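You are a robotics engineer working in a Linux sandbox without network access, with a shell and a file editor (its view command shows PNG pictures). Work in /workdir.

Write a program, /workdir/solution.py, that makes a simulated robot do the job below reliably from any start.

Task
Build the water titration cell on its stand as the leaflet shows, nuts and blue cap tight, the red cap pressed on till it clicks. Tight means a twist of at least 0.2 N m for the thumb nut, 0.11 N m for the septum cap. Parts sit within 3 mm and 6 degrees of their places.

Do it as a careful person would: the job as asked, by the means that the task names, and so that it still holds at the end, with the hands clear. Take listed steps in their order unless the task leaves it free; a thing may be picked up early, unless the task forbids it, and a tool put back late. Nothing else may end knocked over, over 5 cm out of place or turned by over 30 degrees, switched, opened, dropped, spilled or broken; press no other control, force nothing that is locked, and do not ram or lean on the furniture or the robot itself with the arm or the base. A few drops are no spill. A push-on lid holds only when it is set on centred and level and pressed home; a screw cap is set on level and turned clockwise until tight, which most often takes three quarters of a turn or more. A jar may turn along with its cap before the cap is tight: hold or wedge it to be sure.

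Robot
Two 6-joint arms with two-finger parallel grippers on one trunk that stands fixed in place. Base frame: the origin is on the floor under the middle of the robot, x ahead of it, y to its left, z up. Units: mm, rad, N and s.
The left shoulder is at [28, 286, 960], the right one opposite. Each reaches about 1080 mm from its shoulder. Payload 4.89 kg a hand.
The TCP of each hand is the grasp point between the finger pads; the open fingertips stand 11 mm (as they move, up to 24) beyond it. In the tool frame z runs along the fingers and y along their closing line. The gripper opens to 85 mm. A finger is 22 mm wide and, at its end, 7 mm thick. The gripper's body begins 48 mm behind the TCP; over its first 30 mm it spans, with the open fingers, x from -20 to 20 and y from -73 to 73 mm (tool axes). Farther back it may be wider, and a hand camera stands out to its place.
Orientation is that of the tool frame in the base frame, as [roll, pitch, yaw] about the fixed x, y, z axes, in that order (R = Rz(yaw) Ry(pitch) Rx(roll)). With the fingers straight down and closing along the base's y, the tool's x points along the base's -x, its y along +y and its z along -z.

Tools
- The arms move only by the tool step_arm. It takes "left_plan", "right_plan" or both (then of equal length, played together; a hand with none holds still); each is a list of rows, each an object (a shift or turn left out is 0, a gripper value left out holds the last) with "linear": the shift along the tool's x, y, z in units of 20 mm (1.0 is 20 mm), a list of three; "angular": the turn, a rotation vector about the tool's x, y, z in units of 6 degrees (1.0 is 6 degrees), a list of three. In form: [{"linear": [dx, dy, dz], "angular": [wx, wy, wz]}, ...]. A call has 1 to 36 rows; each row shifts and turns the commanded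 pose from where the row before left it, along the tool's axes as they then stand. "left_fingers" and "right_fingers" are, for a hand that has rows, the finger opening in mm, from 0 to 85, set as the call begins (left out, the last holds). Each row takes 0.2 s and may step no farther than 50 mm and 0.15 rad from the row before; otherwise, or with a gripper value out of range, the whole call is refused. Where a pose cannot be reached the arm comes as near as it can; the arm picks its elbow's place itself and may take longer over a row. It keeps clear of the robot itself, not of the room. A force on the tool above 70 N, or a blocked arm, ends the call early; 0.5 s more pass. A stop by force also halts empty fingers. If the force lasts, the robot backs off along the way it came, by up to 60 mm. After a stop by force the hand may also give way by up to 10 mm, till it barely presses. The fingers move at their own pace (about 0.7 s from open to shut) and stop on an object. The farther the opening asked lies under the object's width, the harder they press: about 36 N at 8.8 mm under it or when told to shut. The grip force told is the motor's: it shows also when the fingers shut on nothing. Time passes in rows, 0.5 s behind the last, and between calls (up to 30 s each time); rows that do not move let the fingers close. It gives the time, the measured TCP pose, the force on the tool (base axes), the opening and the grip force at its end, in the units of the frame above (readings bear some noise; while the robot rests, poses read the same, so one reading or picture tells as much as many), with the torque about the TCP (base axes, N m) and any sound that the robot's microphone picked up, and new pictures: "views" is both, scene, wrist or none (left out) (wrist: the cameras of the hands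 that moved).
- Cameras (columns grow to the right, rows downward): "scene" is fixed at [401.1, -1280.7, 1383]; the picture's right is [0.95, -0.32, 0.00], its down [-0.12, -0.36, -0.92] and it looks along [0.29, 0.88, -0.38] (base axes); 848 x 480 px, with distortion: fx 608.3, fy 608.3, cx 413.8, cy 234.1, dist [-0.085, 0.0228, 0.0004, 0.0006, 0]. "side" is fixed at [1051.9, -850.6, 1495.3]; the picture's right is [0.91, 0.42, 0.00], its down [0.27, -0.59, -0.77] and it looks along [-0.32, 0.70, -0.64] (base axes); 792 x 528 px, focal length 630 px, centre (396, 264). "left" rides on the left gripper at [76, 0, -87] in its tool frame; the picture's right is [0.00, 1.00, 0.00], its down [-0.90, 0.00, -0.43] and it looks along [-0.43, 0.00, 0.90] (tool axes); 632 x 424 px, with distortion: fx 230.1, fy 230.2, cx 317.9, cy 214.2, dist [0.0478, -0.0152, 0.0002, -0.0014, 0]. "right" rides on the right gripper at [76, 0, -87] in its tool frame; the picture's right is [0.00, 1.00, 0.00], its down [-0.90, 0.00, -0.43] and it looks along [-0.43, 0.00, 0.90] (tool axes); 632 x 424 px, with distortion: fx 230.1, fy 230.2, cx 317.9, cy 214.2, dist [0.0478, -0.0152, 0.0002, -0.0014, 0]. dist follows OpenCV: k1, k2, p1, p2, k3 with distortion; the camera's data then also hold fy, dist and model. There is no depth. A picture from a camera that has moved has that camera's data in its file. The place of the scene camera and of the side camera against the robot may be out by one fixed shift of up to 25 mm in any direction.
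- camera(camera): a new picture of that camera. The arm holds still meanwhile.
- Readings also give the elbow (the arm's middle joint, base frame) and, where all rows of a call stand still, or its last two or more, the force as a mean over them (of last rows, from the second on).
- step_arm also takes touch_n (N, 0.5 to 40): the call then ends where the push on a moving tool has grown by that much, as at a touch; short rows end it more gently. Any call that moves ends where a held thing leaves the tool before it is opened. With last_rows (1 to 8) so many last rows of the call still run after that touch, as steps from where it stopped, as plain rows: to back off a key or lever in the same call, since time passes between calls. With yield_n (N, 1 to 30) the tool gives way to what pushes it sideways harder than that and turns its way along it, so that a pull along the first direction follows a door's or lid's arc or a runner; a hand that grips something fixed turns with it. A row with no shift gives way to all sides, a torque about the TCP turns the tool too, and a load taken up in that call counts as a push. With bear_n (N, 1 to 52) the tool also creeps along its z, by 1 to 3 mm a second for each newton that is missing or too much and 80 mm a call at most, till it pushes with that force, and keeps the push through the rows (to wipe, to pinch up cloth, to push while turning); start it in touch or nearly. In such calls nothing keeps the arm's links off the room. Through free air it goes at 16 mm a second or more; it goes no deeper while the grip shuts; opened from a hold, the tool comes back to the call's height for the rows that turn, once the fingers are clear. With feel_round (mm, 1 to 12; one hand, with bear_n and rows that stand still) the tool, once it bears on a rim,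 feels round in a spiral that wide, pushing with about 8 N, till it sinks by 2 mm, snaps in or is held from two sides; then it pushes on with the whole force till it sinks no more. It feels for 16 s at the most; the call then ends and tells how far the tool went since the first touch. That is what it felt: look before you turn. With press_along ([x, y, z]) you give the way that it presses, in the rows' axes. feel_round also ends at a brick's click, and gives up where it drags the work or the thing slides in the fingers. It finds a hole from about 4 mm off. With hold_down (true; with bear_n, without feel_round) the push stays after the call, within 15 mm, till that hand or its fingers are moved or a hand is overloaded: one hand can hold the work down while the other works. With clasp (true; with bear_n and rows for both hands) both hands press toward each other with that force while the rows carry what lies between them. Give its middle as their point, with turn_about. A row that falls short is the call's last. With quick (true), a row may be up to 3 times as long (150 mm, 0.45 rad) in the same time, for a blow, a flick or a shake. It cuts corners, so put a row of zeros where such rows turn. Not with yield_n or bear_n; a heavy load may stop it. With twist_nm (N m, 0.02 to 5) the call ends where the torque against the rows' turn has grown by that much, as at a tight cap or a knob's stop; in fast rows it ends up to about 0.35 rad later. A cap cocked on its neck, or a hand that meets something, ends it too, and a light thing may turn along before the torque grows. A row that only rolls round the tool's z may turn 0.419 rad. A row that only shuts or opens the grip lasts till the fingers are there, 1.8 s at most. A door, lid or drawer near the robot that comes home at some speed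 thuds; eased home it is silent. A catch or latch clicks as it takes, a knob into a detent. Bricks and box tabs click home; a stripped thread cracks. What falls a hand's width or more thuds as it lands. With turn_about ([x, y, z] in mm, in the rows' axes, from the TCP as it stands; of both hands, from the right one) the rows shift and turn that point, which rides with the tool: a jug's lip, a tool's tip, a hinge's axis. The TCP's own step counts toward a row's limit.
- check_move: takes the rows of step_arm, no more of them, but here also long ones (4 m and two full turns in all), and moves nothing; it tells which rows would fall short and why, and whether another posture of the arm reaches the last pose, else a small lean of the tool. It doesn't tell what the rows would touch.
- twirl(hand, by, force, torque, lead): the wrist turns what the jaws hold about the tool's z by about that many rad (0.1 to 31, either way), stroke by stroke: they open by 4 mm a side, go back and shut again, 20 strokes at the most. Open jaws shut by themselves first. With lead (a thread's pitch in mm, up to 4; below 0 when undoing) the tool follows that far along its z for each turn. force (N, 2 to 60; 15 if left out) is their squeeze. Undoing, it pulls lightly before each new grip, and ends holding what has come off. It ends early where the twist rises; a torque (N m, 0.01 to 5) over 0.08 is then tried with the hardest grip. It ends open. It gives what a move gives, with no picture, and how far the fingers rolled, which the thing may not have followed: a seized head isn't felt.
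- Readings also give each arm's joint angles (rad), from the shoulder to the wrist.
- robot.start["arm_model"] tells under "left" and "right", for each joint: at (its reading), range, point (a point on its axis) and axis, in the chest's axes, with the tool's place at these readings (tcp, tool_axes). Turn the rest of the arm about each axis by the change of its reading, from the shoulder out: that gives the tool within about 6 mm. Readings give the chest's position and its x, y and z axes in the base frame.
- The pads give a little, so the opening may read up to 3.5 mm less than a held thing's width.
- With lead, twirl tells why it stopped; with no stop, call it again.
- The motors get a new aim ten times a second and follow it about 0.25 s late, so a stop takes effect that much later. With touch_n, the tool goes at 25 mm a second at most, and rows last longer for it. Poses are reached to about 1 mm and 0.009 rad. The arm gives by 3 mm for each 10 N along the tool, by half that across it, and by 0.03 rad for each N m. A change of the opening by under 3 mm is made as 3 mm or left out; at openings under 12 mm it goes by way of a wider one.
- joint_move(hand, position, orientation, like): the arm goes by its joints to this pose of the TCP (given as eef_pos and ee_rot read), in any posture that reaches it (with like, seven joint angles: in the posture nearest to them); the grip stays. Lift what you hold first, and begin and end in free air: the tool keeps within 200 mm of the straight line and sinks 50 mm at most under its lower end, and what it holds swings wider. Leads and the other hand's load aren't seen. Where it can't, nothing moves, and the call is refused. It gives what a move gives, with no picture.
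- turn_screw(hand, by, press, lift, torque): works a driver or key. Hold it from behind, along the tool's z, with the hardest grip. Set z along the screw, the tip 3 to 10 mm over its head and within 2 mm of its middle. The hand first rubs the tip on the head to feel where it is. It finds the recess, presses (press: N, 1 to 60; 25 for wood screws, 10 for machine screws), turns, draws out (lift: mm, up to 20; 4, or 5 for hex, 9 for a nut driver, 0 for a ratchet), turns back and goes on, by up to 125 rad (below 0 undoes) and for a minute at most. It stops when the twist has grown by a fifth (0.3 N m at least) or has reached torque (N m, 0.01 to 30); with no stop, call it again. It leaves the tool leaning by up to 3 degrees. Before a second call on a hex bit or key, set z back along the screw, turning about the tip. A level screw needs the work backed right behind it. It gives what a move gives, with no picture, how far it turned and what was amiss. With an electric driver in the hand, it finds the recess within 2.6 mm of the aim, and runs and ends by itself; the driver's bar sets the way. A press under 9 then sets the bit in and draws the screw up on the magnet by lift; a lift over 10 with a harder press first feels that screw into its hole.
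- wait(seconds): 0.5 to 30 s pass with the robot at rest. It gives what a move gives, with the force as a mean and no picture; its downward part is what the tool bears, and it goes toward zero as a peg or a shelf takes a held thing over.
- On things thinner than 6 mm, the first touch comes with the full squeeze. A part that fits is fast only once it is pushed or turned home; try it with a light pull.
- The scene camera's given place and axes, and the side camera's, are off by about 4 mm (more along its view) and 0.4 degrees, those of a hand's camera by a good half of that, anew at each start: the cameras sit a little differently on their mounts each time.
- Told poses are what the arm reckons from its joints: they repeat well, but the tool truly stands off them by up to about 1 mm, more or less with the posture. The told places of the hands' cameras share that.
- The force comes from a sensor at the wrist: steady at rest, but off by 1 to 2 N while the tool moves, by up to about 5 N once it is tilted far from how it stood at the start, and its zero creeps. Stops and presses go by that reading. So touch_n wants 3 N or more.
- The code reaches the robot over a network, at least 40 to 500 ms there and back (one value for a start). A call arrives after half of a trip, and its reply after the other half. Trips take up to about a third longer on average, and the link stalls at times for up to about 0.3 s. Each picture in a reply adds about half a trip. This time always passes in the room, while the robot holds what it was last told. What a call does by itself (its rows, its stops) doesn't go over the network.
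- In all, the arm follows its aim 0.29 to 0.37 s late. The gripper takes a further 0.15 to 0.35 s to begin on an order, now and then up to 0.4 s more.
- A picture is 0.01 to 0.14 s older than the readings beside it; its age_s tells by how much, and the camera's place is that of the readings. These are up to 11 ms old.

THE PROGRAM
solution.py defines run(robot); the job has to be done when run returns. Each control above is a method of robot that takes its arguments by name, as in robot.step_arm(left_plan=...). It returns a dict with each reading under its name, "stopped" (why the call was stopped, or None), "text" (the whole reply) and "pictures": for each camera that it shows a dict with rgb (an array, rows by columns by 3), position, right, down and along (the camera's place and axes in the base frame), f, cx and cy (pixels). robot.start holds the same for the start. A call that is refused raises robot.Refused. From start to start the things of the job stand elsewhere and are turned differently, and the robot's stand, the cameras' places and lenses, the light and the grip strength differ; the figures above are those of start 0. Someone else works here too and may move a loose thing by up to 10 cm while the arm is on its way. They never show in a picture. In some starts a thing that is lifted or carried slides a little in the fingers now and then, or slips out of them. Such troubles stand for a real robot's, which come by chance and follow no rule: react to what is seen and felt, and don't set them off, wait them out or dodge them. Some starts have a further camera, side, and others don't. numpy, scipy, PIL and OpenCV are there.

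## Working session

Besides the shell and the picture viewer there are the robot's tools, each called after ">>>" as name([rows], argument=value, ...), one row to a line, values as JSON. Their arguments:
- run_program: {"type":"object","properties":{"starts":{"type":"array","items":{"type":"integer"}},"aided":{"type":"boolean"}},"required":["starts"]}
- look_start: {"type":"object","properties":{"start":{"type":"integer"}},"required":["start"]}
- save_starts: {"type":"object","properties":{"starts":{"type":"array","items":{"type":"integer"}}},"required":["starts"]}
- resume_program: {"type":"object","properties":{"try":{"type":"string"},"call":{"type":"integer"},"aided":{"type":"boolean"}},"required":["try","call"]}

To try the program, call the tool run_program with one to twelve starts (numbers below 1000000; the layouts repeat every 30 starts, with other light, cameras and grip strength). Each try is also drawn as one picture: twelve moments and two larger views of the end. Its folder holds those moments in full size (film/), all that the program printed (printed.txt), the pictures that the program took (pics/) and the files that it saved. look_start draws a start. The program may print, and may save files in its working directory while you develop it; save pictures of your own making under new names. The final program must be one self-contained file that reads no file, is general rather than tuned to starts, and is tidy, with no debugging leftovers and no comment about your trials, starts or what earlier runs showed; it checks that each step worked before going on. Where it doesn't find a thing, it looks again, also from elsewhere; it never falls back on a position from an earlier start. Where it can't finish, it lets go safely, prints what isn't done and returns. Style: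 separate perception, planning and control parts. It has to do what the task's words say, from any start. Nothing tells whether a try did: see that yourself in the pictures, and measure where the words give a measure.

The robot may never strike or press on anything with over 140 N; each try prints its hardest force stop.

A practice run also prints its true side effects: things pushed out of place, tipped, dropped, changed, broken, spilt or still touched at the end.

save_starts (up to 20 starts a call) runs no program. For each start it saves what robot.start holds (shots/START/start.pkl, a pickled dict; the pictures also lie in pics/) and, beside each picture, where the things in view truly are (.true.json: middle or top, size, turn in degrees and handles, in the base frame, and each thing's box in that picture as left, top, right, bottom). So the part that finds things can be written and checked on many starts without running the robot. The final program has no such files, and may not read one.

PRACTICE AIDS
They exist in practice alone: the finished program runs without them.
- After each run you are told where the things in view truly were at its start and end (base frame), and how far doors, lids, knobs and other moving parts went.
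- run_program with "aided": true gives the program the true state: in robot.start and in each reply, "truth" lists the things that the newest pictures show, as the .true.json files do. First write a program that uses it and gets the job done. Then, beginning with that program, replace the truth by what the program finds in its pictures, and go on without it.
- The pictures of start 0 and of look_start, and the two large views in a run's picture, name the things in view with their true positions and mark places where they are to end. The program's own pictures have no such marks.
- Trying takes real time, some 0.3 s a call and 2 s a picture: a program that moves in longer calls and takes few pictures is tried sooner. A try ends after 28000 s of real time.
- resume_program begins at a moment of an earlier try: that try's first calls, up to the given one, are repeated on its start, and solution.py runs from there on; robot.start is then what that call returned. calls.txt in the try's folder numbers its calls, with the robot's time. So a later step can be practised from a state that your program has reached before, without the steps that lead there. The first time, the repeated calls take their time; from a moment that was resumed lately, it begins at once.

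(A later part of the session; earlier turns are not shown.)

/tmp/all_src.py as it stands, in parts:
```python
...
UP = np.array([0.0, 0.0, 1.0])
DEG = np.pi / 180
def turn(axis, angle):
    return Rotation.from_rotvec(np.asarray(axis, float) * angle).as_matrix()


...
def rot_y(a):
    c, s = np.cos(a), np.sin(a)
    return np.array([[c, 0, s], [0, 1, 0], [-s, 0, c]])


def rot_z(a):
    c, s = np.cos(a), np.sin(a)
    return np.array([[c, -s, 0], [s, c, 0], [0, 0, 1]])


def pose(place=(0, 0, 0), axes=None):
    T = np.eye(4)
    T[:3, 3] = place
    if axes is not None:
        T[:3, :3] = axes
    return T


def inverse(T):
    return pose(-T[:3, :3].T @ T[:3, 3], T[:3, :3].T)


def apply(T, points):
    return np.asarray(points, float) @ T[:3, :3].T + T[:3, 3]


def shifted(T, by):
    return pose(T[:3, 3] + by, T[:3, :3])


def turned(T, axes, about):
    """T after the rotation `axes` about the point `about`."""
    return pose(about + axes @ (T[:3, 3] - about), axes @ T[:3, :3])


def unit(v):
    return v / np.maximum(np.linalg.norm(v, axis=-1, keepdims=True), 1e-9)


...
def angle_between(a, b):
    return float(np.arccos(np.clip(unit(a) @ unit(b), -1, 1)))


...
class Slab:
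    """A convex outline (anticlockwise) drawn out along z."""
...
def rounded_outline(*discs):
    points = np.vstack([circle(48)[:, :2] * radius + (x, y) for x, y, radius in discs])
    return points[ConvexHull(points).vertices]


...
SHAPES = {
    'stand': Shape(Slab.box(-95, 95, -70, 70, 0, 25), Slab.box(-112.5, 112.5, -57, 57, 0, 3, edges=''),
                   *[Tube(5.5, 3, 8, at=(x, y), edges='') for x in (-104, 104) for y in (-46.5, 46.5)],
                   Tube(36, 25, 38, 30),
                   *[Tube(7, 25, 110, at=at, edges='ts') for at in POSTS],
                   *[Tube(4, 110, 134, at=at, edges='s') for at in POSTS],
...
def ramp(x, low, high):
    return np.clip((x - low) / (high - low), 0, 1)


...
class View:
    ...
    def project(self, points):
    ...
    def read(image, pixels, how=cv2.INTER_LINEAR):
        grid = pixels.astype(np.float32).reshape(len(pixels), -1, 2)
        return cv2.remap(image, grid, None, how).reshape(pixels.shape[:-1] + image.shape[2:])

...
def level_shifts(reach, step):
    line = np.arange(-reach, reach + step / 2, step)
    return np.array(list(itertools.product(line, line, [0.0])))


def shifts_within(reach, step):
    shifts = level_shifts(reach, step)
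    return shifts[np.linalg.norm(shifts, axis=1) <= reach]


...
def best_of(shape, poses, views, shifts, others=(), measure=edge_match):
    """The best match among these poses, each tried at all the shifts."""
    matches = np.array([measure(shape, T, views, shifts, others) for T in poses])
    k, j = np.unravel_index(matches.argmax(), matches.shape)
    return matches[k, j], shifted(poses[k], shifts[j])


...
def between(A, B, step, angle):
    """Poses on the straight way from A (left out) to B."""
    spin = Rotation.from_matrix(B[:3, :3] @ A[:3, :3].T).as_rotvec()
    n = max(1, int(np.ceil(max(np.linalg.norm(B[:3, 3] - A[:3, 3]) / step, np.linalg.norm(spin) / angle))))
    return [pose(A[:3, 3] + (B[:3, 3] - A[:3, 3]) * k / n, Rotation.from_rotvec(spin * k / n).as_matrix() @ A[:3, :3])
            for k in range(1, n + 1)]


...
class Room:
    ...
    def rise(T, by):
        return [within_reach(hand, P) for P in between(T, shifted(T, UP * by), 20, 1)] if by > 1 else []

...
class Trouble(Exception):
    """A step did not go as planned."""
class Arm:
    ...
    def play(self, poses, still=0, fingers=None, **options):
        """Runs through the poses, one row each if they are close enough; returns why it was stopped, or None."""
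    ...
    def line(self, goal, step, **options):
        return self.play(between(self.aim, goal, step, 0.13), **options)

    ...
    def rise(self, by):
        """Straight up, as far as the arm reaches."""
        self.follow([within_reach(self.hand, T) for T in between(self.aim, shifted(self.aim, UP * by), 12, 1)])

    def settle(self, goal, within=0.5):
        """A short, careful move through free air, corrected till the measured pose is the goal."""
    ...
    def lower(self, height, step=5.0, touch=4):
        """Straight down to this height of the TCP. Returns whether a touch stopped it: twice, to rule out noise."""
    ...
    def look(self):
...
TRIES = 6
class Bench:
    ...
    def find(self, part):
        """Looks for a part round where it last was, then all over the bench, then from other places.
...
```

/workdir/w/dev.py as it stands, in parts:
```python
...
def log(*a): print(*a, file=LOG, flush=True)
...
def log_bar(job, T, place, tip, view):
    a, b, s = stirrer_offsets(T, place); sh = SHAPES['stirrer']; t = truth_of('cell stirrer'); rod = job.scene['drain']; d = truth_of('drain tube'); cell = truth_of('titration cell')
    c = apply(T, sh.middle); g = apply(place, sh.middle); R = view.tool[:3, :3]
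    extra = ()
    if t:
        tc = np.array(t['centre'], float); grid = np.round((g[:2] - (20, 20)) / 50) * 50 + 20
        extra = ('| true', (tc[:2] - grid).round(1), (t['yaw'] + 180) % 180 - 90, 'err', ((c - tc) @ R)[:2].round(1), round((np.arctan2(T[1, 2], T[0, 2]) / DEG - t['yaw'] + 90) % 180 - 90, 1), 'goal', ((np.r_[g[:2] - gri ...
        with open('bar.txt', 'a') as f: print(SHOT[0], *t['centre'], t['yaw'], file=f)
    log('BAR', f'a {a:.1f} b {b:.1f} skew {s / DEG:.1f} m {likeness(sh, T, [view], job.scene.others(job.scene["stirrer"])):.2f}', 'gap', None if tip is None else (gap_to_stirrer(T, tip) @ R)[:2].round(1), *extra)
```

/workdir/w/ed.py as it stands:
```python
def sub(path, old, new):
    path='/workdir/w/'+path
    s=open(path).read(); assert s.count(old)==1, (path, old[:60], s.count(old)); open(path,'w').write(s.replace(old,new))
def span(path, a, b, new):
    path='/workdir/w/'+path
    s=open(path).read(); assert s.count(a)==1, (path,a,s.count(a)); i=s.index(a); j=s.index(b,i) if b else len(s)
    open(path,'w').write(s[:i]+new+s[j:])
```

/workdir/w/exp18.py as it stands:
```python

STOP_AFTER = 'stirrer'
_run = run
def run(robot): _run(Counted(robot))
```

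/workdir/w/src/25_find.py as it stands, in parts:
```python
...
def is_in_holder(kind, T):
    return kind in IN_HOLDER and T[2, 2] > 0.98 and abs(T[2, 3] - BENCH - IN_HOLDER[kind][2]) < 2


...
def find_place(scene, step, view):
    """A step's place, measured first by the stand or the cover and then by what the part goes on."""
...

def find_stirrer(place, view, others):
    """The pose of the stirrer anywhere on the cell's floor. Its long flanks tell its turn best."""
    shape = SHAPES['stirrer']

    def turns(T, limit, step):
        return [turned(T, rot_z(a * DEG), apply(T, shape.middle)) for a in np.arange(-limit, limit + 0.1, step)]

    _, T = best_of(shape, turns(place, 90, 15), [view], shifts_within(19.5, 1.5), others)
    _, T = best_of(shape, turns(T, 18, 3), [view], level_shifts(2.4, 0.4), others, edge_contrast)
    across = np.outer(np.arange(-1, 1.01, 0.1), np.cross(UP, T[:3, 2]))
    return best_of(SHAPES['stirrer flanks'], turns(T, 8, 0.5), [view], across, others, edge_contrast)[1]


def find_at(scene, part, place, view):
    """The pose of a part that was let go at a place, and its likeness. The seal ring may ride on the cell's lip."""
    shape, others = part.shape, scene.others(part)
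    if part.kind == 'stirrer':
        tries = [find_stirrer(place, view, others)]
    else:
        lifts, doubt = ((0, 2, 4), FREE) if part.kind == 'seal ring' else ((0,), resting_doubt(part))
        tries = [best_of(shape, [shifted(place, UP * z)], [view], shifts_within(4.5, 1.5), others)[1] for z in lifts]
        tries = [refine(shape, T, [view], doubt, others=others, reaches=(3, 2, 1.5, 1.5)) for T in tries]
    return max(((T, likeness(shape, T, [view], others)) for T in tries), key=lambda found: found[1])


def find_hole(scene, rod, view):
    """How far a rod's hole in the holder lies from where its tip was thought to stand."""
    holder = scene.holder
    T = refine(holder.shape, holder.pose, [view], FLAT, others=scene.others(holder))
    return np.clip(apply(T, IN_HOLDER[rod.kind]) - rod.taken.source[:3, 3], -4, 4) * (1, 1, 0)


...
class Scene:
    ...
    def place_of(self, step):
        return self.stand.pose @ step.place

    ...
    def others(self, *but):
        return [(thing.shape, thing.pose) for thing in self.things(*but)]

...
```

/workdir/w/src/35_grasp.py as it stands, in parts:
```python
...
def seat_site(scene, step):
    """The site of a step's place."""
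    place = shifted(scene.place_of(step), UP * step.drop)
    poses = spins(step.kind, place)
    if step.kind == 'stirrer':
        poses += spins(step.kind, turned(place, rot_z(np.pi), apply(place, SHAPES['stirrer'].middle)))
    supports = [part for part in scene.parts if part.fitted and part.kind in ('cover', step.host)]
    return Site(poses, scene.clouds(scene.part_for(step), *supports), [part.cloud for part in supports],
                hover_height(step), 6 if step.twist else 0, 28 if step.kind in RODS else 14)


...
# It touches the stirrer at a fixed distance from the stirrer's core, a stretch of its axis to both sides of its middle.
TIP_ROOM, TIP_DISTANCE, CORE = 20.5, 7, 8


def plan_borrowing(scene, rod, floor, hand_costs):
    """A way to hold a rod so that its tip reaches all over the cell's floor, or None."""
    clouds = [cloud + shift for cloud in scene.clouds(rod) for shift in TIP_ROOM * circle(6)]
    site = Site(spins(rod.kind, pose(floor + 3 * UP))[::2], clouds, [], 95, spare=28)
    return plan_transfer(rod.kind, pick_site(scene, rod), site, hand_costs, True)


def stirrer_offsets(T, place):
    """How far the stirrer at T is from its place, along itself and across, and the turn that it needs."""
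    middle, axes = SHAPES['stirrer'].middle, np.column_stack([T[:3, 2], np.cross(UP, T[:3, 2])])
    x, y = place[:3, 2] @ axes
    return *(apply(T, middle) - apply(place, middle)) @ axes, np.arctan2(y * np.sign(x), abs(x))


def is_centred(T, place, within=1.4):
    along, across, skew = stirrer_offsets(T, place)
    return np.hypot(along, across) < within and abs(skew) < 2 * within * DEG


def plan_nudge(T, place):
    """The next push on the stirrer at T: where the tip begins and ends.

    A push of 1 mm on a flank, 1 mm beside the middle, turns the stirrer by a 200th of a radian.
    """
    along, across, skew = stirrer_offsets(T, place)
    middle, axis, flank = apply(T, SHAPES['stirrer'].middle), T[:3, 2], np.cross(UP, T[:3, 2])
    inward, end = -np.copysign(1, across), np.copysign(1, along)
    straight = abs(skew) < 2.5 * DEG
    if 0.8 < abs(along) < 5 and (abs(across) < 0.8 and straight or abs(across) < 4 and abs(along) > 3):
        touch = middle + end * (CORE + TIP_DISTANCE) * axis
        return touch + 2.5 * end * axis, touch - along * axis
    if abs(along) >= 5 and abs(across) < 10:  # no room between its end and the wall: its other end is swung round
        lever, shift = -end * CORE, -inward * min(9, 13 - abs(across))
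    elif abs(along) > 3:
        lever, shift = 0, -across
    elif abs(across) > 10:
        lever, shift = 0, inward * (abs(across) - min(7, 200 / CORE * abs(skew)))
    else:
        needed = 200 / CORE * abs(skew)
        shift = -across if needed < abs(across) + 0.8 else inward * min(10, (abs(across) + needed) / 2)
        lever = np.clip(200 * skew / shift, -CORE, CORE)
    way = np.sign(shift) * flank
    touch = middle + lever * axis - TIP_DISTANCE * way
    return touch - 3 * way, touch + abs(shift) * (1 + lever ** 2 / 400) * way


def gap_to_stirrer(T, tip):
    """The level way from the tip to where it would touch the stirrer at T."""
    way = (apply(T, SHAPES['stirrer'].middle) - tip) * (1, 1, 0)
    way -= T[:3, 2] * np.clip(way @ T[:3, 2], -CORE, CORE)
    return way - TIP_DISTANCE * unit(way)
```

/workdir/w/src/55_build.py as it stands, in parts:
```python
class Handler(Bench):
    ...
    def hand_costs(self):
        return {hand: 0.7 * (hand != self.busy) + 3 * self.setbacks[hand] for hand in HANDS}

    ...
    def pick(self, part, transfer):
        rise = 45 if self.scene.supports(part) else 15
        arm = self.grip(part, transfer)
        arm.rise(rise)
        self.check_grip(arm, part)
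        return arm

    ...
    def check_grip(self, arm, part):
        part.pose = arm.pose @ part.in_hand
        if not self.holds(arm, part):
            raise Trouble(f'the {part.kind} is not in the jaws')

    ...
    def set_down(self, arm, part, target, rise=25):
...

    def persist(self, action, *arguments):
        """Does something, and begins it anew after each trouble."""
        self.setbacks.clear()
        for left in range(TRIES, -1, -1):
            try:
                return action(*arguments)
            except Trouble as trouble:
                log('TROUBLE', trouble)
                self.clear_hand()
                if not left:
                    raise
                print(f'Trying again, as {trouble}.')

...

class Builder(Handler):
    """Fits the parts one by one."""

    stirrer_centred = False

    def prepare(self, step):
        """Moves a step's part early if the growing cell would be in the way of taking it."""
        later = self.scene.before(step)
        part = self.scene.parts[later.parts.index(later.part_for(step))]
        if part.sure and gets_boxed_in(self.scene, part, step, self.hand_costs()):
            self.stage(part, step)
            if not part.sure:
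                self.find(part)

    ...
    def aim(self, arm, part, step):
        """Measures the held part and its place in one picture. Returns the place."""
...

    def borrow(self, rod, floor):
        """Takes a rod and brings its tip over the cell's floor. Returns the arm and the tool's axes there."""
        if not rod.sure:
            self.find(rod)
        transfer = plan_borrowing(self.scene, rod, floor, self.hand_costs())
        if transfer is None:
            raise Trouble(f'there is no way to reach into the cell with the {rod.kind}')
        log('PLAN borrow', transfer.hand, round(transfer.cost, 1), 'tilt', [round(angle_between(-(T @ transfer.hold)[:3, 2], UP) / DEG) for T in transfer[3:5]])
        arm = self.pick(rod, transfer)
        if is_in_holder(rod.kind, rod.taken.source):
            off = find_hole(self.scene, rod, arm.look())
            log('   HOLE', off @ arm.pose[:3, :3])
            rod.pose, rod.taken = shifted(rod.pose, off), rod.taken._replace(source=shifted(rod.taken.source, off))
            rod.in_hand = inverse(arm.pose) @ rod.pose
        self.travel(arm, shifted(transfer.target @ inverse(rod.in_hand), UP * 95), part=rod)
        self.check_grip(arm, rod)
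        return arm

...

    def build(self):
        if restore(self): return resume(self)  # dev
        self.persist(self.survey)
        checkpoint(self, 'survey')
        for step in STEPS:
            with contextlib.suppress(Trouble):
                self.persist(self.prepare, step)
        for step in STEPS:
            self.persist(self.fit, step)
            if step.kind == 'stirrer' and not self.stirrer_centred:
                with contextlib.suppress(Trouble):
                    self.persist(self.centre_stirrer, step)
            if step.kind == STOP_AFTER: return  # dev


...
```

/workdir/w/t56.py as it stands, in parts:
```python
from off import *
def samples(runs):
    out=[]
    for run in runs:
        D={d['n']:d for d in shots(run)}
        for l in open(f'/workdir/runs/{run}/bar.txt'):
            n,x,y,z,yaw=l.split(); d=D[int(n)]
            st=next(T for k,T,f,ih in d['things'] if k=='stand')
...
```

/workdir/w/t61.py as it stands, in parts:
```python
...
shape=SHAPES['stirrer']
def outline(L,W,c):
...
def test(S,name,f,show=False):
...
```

View /workdir/w/a.png

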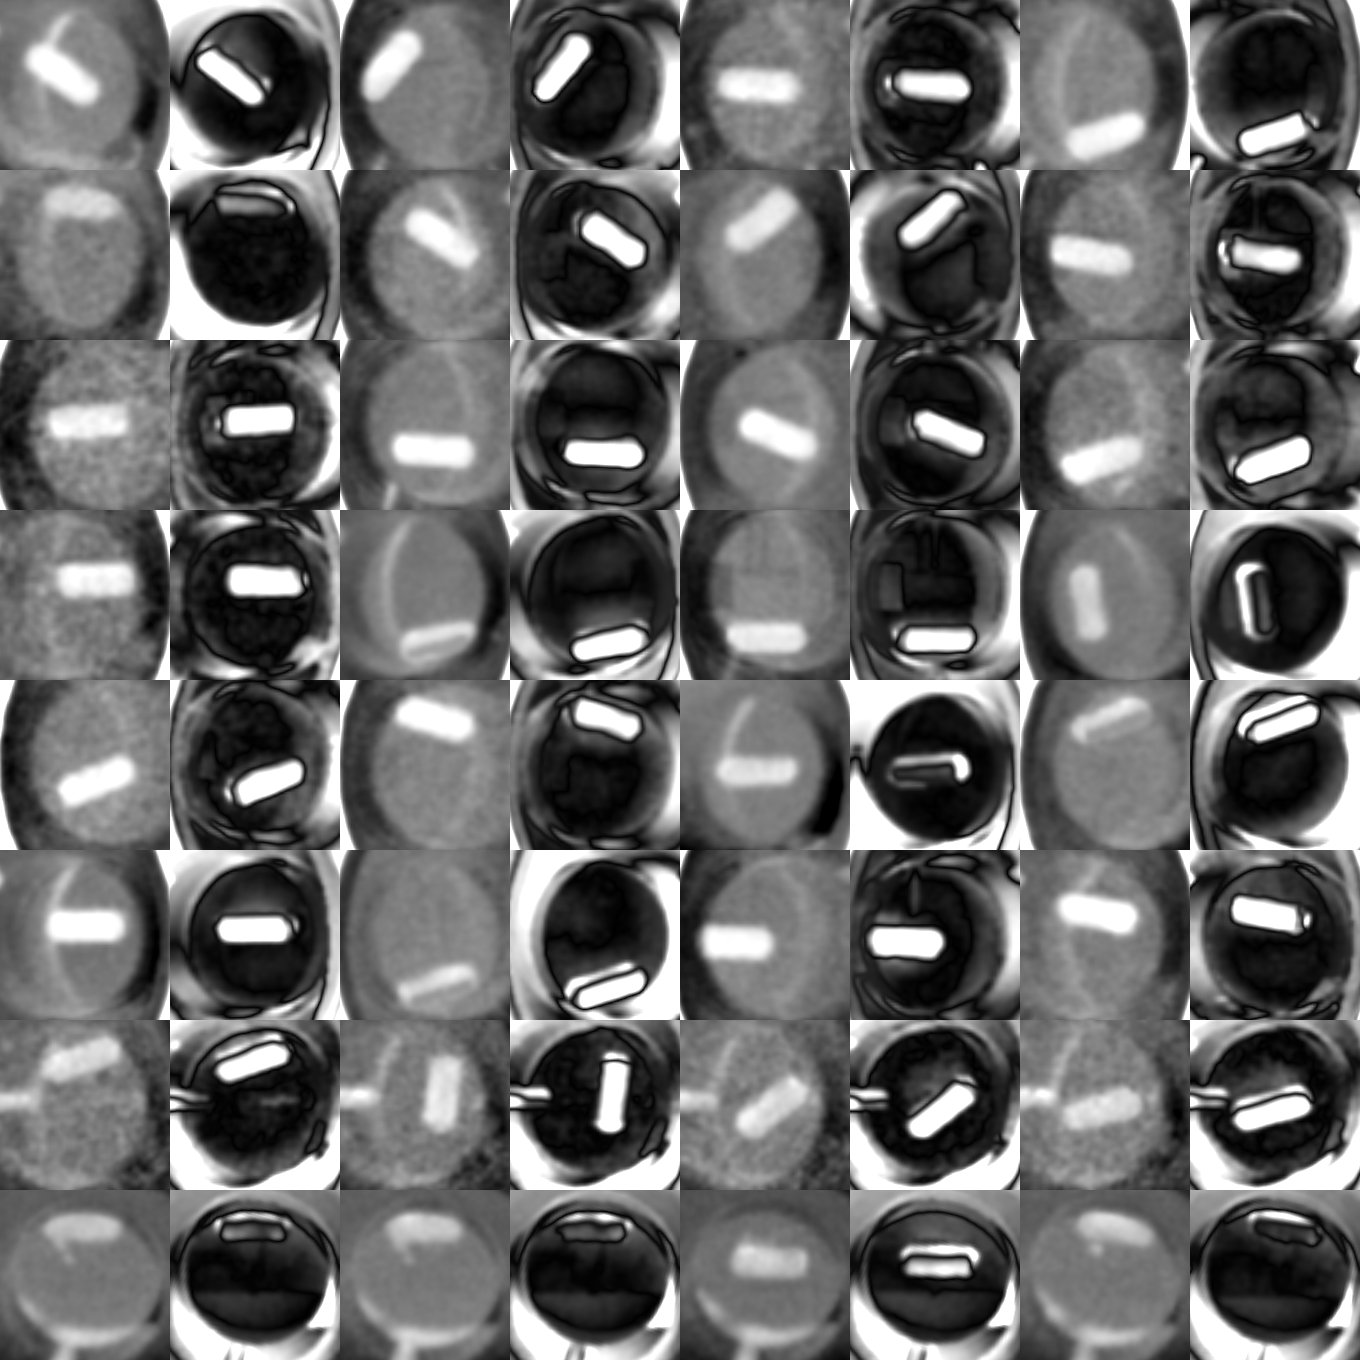

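```bash
cd /workdir/w; cat > t65.py <<'EOF'
from t61 import *
def redness(v,place,bonus=0.07):
    r,g,_=v.rgb.transpose(2,0,1); mid=apply(place,shape.middle)
    floor=np.median(v.read(g,v.project(mid+shifts_within(20,2))))
    return np.float32(np.log((r+8)/(g+8))+bonus*ramp(g,max(225,floor+15),max(250,floor+25)))
def finder(L=12.2,W=4.6,c=2.5,gaps=(1,2),flanks=0,bonus=0.07,lat=0.5):
    def f(place,v,others):
        red=redness(v,place,bonus); mid=apply(place,shape.middle); yaw=np.arctan2(place[1,2],place[0,2])
        rim,out=outline(L,W,c)
        for k,(turns,shifts) in enumerate(((np.arange(-90,90,10),shifts_within(19.5,1.5)),(np.arange(-10,10.1,2),level_shifts(2,0.5)),(np.arange(-3,3.1,0.5),level_shifts(0.6,0.15)))):
            sc=[]
            for a in turns:
                R=rot_z(yaw+a*DEG); s=0
                for gap in gaps:
                    i,o=(v.read(red,v.project(mid+shifts[:,None]+(rim+g*out)@R.T)) for g in (-gap,gap))
                    s=s+np.clip(i-o,-0.08,0.08).mean(1)
                sc.append(s)
            sc=np.array(sc); a,j=np.unravel_index(sc.argmax(),sc.shape); yaw+=turns[a]*DEG; mid=mid+shifts[j]
        R=rot_z(yaw)@rot_y(np.pi/2); T=pose(mid-R@shape.middle,R)
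        if flanks:
            across=np.outer(np.arange(-lat,lat+0.01,0.1),np.cross(UP,T[:3,2]))
            T=best_of(SHAPES['stirrer flanks'],[turned(T,rot_z(a*DEG),mid) for a in np.arange(-flanks,flanks+0.1,0.5)],[v],across,others,edge_contrast)[1]
        return T
    return f
if __name__=='__main__':
    S=samples(sys.argv[1:])
    test(S,'base',finder(),True)
    test(S,'flanks',finder(flanks=4),True)
    for kw in [dict(gaps=(1,)),dict(gaps=(1.5,)),dict(gaps=(2,)),dict(gaps=(1,2,3)),dict(L=11.5),dict(W=4.2),dict(bonus=0),dict(bonus=0.04)]:
        test(S,str(kw),finder(**kw))
EOF
python3 t65.py 042_start622 043_start625 044_start625
```

```text
base mean [-0.86  0.07  0.51] sd [0.36 0.39 1.73] max [0.79 1.06 4.29] 0.19
   042_start622 20 [-0.89  0.87  0.67] [0.32 0.3  1.23] [0.65 0.65 3.07]
   043_start625 19 [-1.04 -0.13  0.21] [0.32 0.34 1.98] [0.62 0.61 4.29]
   044_start625 21 [-0.68 -0.51  0.64] [0.41 0.49 1.85] [0.79 1.06 4.21]
flanks mean [-0.51  0.03 -0.04] sd [0.37 0.4  1.51] max [0.85 1.12 3.93] 0.17
   042_start622 20 [-0.73  0.52 -0.73] [0.42 0.3  1.37] [0.85 0.71 3.93]
   043_start625 19 [-0.56  0.01  0.58] [0.32 0.35 1.46] [0.6  0.62 3.21]
   044_start625 21 [-0.26 -0.43  0.07] [0.35 0.5  1.42] [0.8  1.12 3.71]
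{'gaps': (1,)} mean [-0.91  0.07  0.28] sd [0.36 0.39 1.61] max [0.82 0.85 3.79] 0.07
{'gaps': (1.5,)} mean [-0.87  0.09  0.4 ] sd [0.35 0.36 1.7 ] max [0.86 1.04 3.79] 0.07
{'gaps': (2,)} mean [-0.83  0.09  0.57] sd [0.39 0.43 1.94] max [0.95 1.08 5.29] 0.07
{'gaps': (1, 2, 3)} mean [-0.83  0.08  0.8 ] sd [0.39 0.42 1.77] max [1.02 0.99 4.71] 0.22
{'L': 11.5} mean [-0.78  0.1   0.53] sd [0.38 0.5  1.86] max [1.05 1.2  4.29] 0.14
{'W': 4.2} mean [-0.81  0.09  0.88] sd [0.35 0.39 1.84] max [0.77 0.99 4.71] 0.15
{'bonus': 0} mean [-0.87  0.03  0.47] sd [0.37 0.38 1.67] max [0.79 1.06 4.29] 0.15
{'bonus': 0.04} mean [-0.87  0.05  0.49] sd [0.36 0.38 1.68] max [0.79 1.06 4.29] 0.15
```

```bash
cd /workdir/w; cat > /tmp/p3.py <<'EOF'
import sys; sys.path.insert(0,'/workdir/w')
from ed import *
span('src/25_find.py', "def find_stirrer(place, view, others):", "def find_at(", '''def find_stirrer(place, view, others):
    """The pose of the stirrer anywhere on the cell's floor. It is redder than the glass, unless it glares.

    Its turn is told best by the edges of its flanks.
    """
    shape, (red, green, _) = SHAPES['stirrer'], view.rgb.transpose(2, 0, 1)
    floor = np.median(view.read(green, view.project(apply(place, shape.middle) + shifts_within(20, 2))))
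    redness = np.float32(np.log((red + 8) / (green + 8)) + 0.07 * ramp(green - max(225, floor + 15), 0, 25))
    rim, tangents = Slab(rounded_outline(*itertools.product((-9.7, 9.7), (-2.1, 2.1), [2.5])), 0, 0).rim(0.8)

    def stands_out(_, T, views, shifts, others):
        level = pose(apply(T, shape.middle), rot_z(np.arctan2(T[1, 2], T[0, 2])))
        inner, outer = (view.read(redness, view.project(apply(level, rim + by * np.cross(UP, tangents)) + shifts[:, None]))
                        for by in (1.3, -1.3))
        return np.clip(inner - outer, -0.08, 0.08).mean(1)

    def turns(T, limit, step):
        return [turned(T, rot_z(a * DEG), apply(T, shape.middle)) for a in np.arange(-limit, limit + 0.1, step)]

    T = place
    for limit, step, reach, grid in ((90, 10, 19.5, 1.5), (10, 2, 2.5, 0.5), (3, 0.5, 0.6, 0.15)):
        _, T = best_of(shape, turns(T, limit, step), [view], shifts_within(reach, grid), measure=stands_out)
    across = np.outer(np.arange(-0.6, 0.61, 0.1), np.cross(UP, T[:3, 2]))
    return best_of(SHAPES['stirrer flanks'], turns(T, 4, 0.5), [view], across, others, edge_contrast)[1]


''')
sub('src/35_grasp.py', "TIP_ROOM, TIP_DISTANCE, CORE = 20.5, 7, 8", "TIP_ROOM, TIP_DISTANCE, CORE = 21.3, 7, 8")
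sub('src/35_grasp.py', '''def stirrer_offsets(T, place):''', '''def tip_at(rod, point):
    """The tool's pose in which a borrowed rod stands upright with its tip at a point."""
    return pose(point, rod.taken.target[:3, :3]) @ inverse(rod.in_hand)


def stirrer_offsets(T, place):''')
span('src/35_grasp.py', "def plan_nudge(T, place):", "def gap_to_stirrer", '''def plan_flank_push(along, across, skew):
    """How far beside its middle the stirrer is pushed on a flank, and how far it is to go across.

    For each mm of both, it turns by a 200th of a radian.
    """
    inward, to_straighten = -np.copysign(1, across), 200 / CORE * abs(skew)
    if abs(along) >= 5 and abs(across) < 10:  # with no room between one end and the wall, the other is swung round
        return -np.copysign(CORE, along), -inward * min(9, 13 - abs(across))
    if abs(along) > 3:
        return 0, -across
    if abs(across) > 10:
        return 0, inward * (abs(across) - min(7, to_straighten))
    shift = -across if to_straighten < abs(across) + 0.8 else inward * min(10, (abs(across) + to_straighten) / 2)
    return np.clip(200 * skew / shift, -CORE, CORE), shift


def plan_nudge(T, place):
    """The next push on the stirrer at T: where the tip begins and ends, at the height of the stirrer's axis."""
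    along, across, skew = stirrer_offsets(T, place)
    middle, centre = (apply(P, SHAPES['stirrer'].middle) for P in (T, place))
    last = abs(across) < 0.8 and abs(skew) < 2.5 * DEG
    if abs(along) < 5 and (last or abs(along) > 3 and abs(across) < 4):
        way, travel = -np.sign(along) * T[:3, 2], abs(along)
        touch = middle - (CORE + TIP_DISTANCE) * way
    else:
        lever, shift = plan_flank_push(along, across, skew)
        way, travel = np.sign(shift) * np.cross(UP, T[:3, 2]), abs(shift) * (1 + lever ** 2 / 400)
        touch = middle + lever * T[:3, 2] - TIP_DISTANCE * way
    out = touch - 3 * way - centre
    return centre + out * min(1, TIP_ROOM / np.linalg.norm(out)), touch + travel * way


''')
span('src/55_build.py', "    def borrow(self, rod, floor):", "    def build(self):", "")
sub('src/55_build.py', '''class Builder(Handler):
    """Fits the parts one by one."""

    stirrer_centred = False

''', '''class Nudger(Handler):
    """The stirrer rolls as it lands, out of the fingers' reach. It is nudged to its place with the drain tube."""

    stirrer_centred = False

    def borrow(self, rod, centre):
        """Takes a rod from the holder and lowers its tip into the cell. Returns the arm."""
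        if not rod.sure:
            self.find(rod)
        transfer = is_in_holder(rod.kind, rod.pose) and plan_borrowing(self.scene, rod, centre, self.hand_costs())
        if not transfer:
            raise Trouble(f'there is no way to reach into the cell with the {rod.kind}')
        log('PLAN borrow', transfer.hand, round(transfer.cost, 1), 'tilt', [round(angle_between(-(T @ transfer.hold)[:3, 2], UP) / DEG) for T in transfer[3:5]])
        arm = self.pick(rod, transfer)
        off = find_hole(self.scene, rod, arm.look())
        log('   HOLE', off @ arm.pose[:3, :3])
        rod.pose, rod.taken = shifted(rod.pose, off), rod.taken._replace(source=shifted(rod.taken.source, off))
        rod.in_hand = inverse(arm.pose) @ rod.pose
        self.travel(arm, tip_at(rod, centre + UP * 90), part=rod)
        self.check_grip(arm, rod)
        return arm

    @staticmethod
    def nudge(arm, rod, start, end):
        """Lowers a held rod's tip at `start`, pushes it to `end` and lifts it. Returns where it got to.

        By the wall the tip may land on top of the stirrer; it then rolls the stirrer, and None is returned.
        """
        above = tip_at(rod, start + UP * 12)
        arm.settle(above)
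        on_top = arm.lower(above[2, 3] - 13.5, 2.5, 3) and arm.pose[2, 3] > above[2, 3] - 9
        if arm.pose[2, 3] > above[2, 3] - 12.5: log('   touched at', round(arm.pose[2, 3] - above[2, 3] + 16.5, 1))  # dev
        down = shifted(arm.aim, -0.9 * UP * on_top)
        arm.play([down] * int(on_top) + between(down, shifted(down, end - start), 1.5, 1), still=1, touch_n=6)
        reached, back = (arm.pose @ rod.in_hand)[:3, 3], shifted(arm.aim, 2 * unit(start - end) * (not on_top))
        arm.play([back, shifted(back, UP * 6), shifted(back, UP * 14)])
        return None if on_top else reached

    def nudge_home(self, arm, rod, step):
        """Looks and pushes in turn. Where the stirrer comes to lie tells how far off the tip is."""
        scene, reached, off = self.scene, None, np.zeros(3)
        centre = apply(scene.place_of(step), SHAPES['stirrer'].middle)
        aside = tip_at(rod, centre + UP * 26 - 14 * unit(arm.aim[:3, 0] * (1, 1, 0)))
        if arm.lower(aside[2, 3]):
            raise Trouble(f'the {rod.kind} met something in the cell')
        for _ in range(16):
            arm.line(aside, 8, still=2)
            view = arm.look()
            self.check_grip(arm, rod)
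            place = find_place(scene, step, view)
            T = find_stirrer(place, view, scene.others(scene['stirrer']))
            log_bar(self, T, place, None if reached is None else reached + off, view)
            if is_centred(T, place):
                return
            if reached is not None:
                off = np.clip(off + gap_to_stirrer(T, reached + off) / 2, -2.5, 2.5)
            reached = self.nudge(arm, rod, *(plan_nudge(T, place) - off))
        raise Trouble('the stirrer does not get to its place')

    def centre_stirrer(self, step):
        rod, centre = self.scene['drain'], apply(self.scene.place_of(step), SHAPES['stirrer'].middle)
        if self.stirrer_centred:
            return
        arm = self.borrow(rod, centre)
        try:
            self.nudge_home(arm, rod, step)
            self.stirrer_centred = True
        finally:
            arm.rise(max(0, tip_at(rod, centre + UP * 93)[2, 3] - arm.aim[2, 3]))
        self.check_grip(arm, rod)
        self.set_down(arm, rod, rod.taken.source, 40)


class Builder(Nudger):
    """Fits the parts one by one."""

''')
sub('src/55_build.py', "if step.kind == 'stirrer' and not self.stirrer_centred:", "if step.kind == 'stirrer':")
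sub('src/55_build.py', "self.persist(self.centre_stirrer, step)", "self.persist(self.centre_stirrer, step, tries=3)")
sub('src/55_build.py', "def persist(self, action, *arguments):", "def persist(self, action, *arguments, tries=TRIES):")
sub('src/55_build.py', "for left in range(TRIES, -1, -1):", "for left in range(tries, -1, -1):")
sub('src/35_grasp.py', "def plan_borrowing(scene, rod, floor, hand_costs):", "def plan_borrowing(scene, rod, centre, hand_costs):")
sub('src/35_grasp.py', "pose(floor + 3 * UP))[::2], clouds, [], 95", "pose(centre - 1.5 * UP))[::2], clouds, [], 95")
sub('dev.py', "tc = np.array(t['centre'], float); grid = np.round((g[:2] - (20, 20)) / 50) * 50 + 20", "tc = np.array(t['centre'], float); grid = g[:2]; c[2] = tc[2]")
sub('dev.py', "(t['yaw'] + 180) % 180 - 90,", "round((t['yaw'] - np.arctan2(place[1, 2], place[0, 2]) / DEG + 90) % 180 - 90, 1),")
sub('dev.py', " 'goal', ((np.r_[g[:2] - grid, 0]) @ R)[:2].round(1),", "")
EOF
python3 /tmp/p3.py; python3 t58.py; python3 - <<'EOF'
from t61 import *
test(samples(['042_start622','043_start625','044_start625']),'src',find_stirrer,True)
EOF
./build.sh exp18.py
```

```text
near [ 0 17 35 26 18  4] 1.7615502017881808 3.288666746799968
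wall [ 0  0 16 24 20 25  7  5  2  0  0  1] 1.5702553518611821 3.225885448593171
axial [ 0  4  7 11 14 16  7 10 13  9  3  5  1] 1.6995540844568824 3.943329900056294
any [ 0  0  3  2  7  9 12 12 11  7  9 10  4  4  4  5  0  0  1] 1.6010883532807216 3.9764204666772276
src mean [-0.48  0.   -0.1 ] sd [0.37 0.41 1.5 ] max [0.8  1.12 4.43] 0.15
   042_start622 20 [-0.75  0.42 -0.7 ] [0.47 0.34 1.27] [0.79 0.77 4.43]
   043_start625 19 [-0.49  0.03  0.58] [0.29 0.33 1.57] [0.51 0.7  2.79]
   044_start625 21 [-0.21 -0.42 -0.15] [0.33 0.51 1.39] [0.8  1.12 3.29]
```

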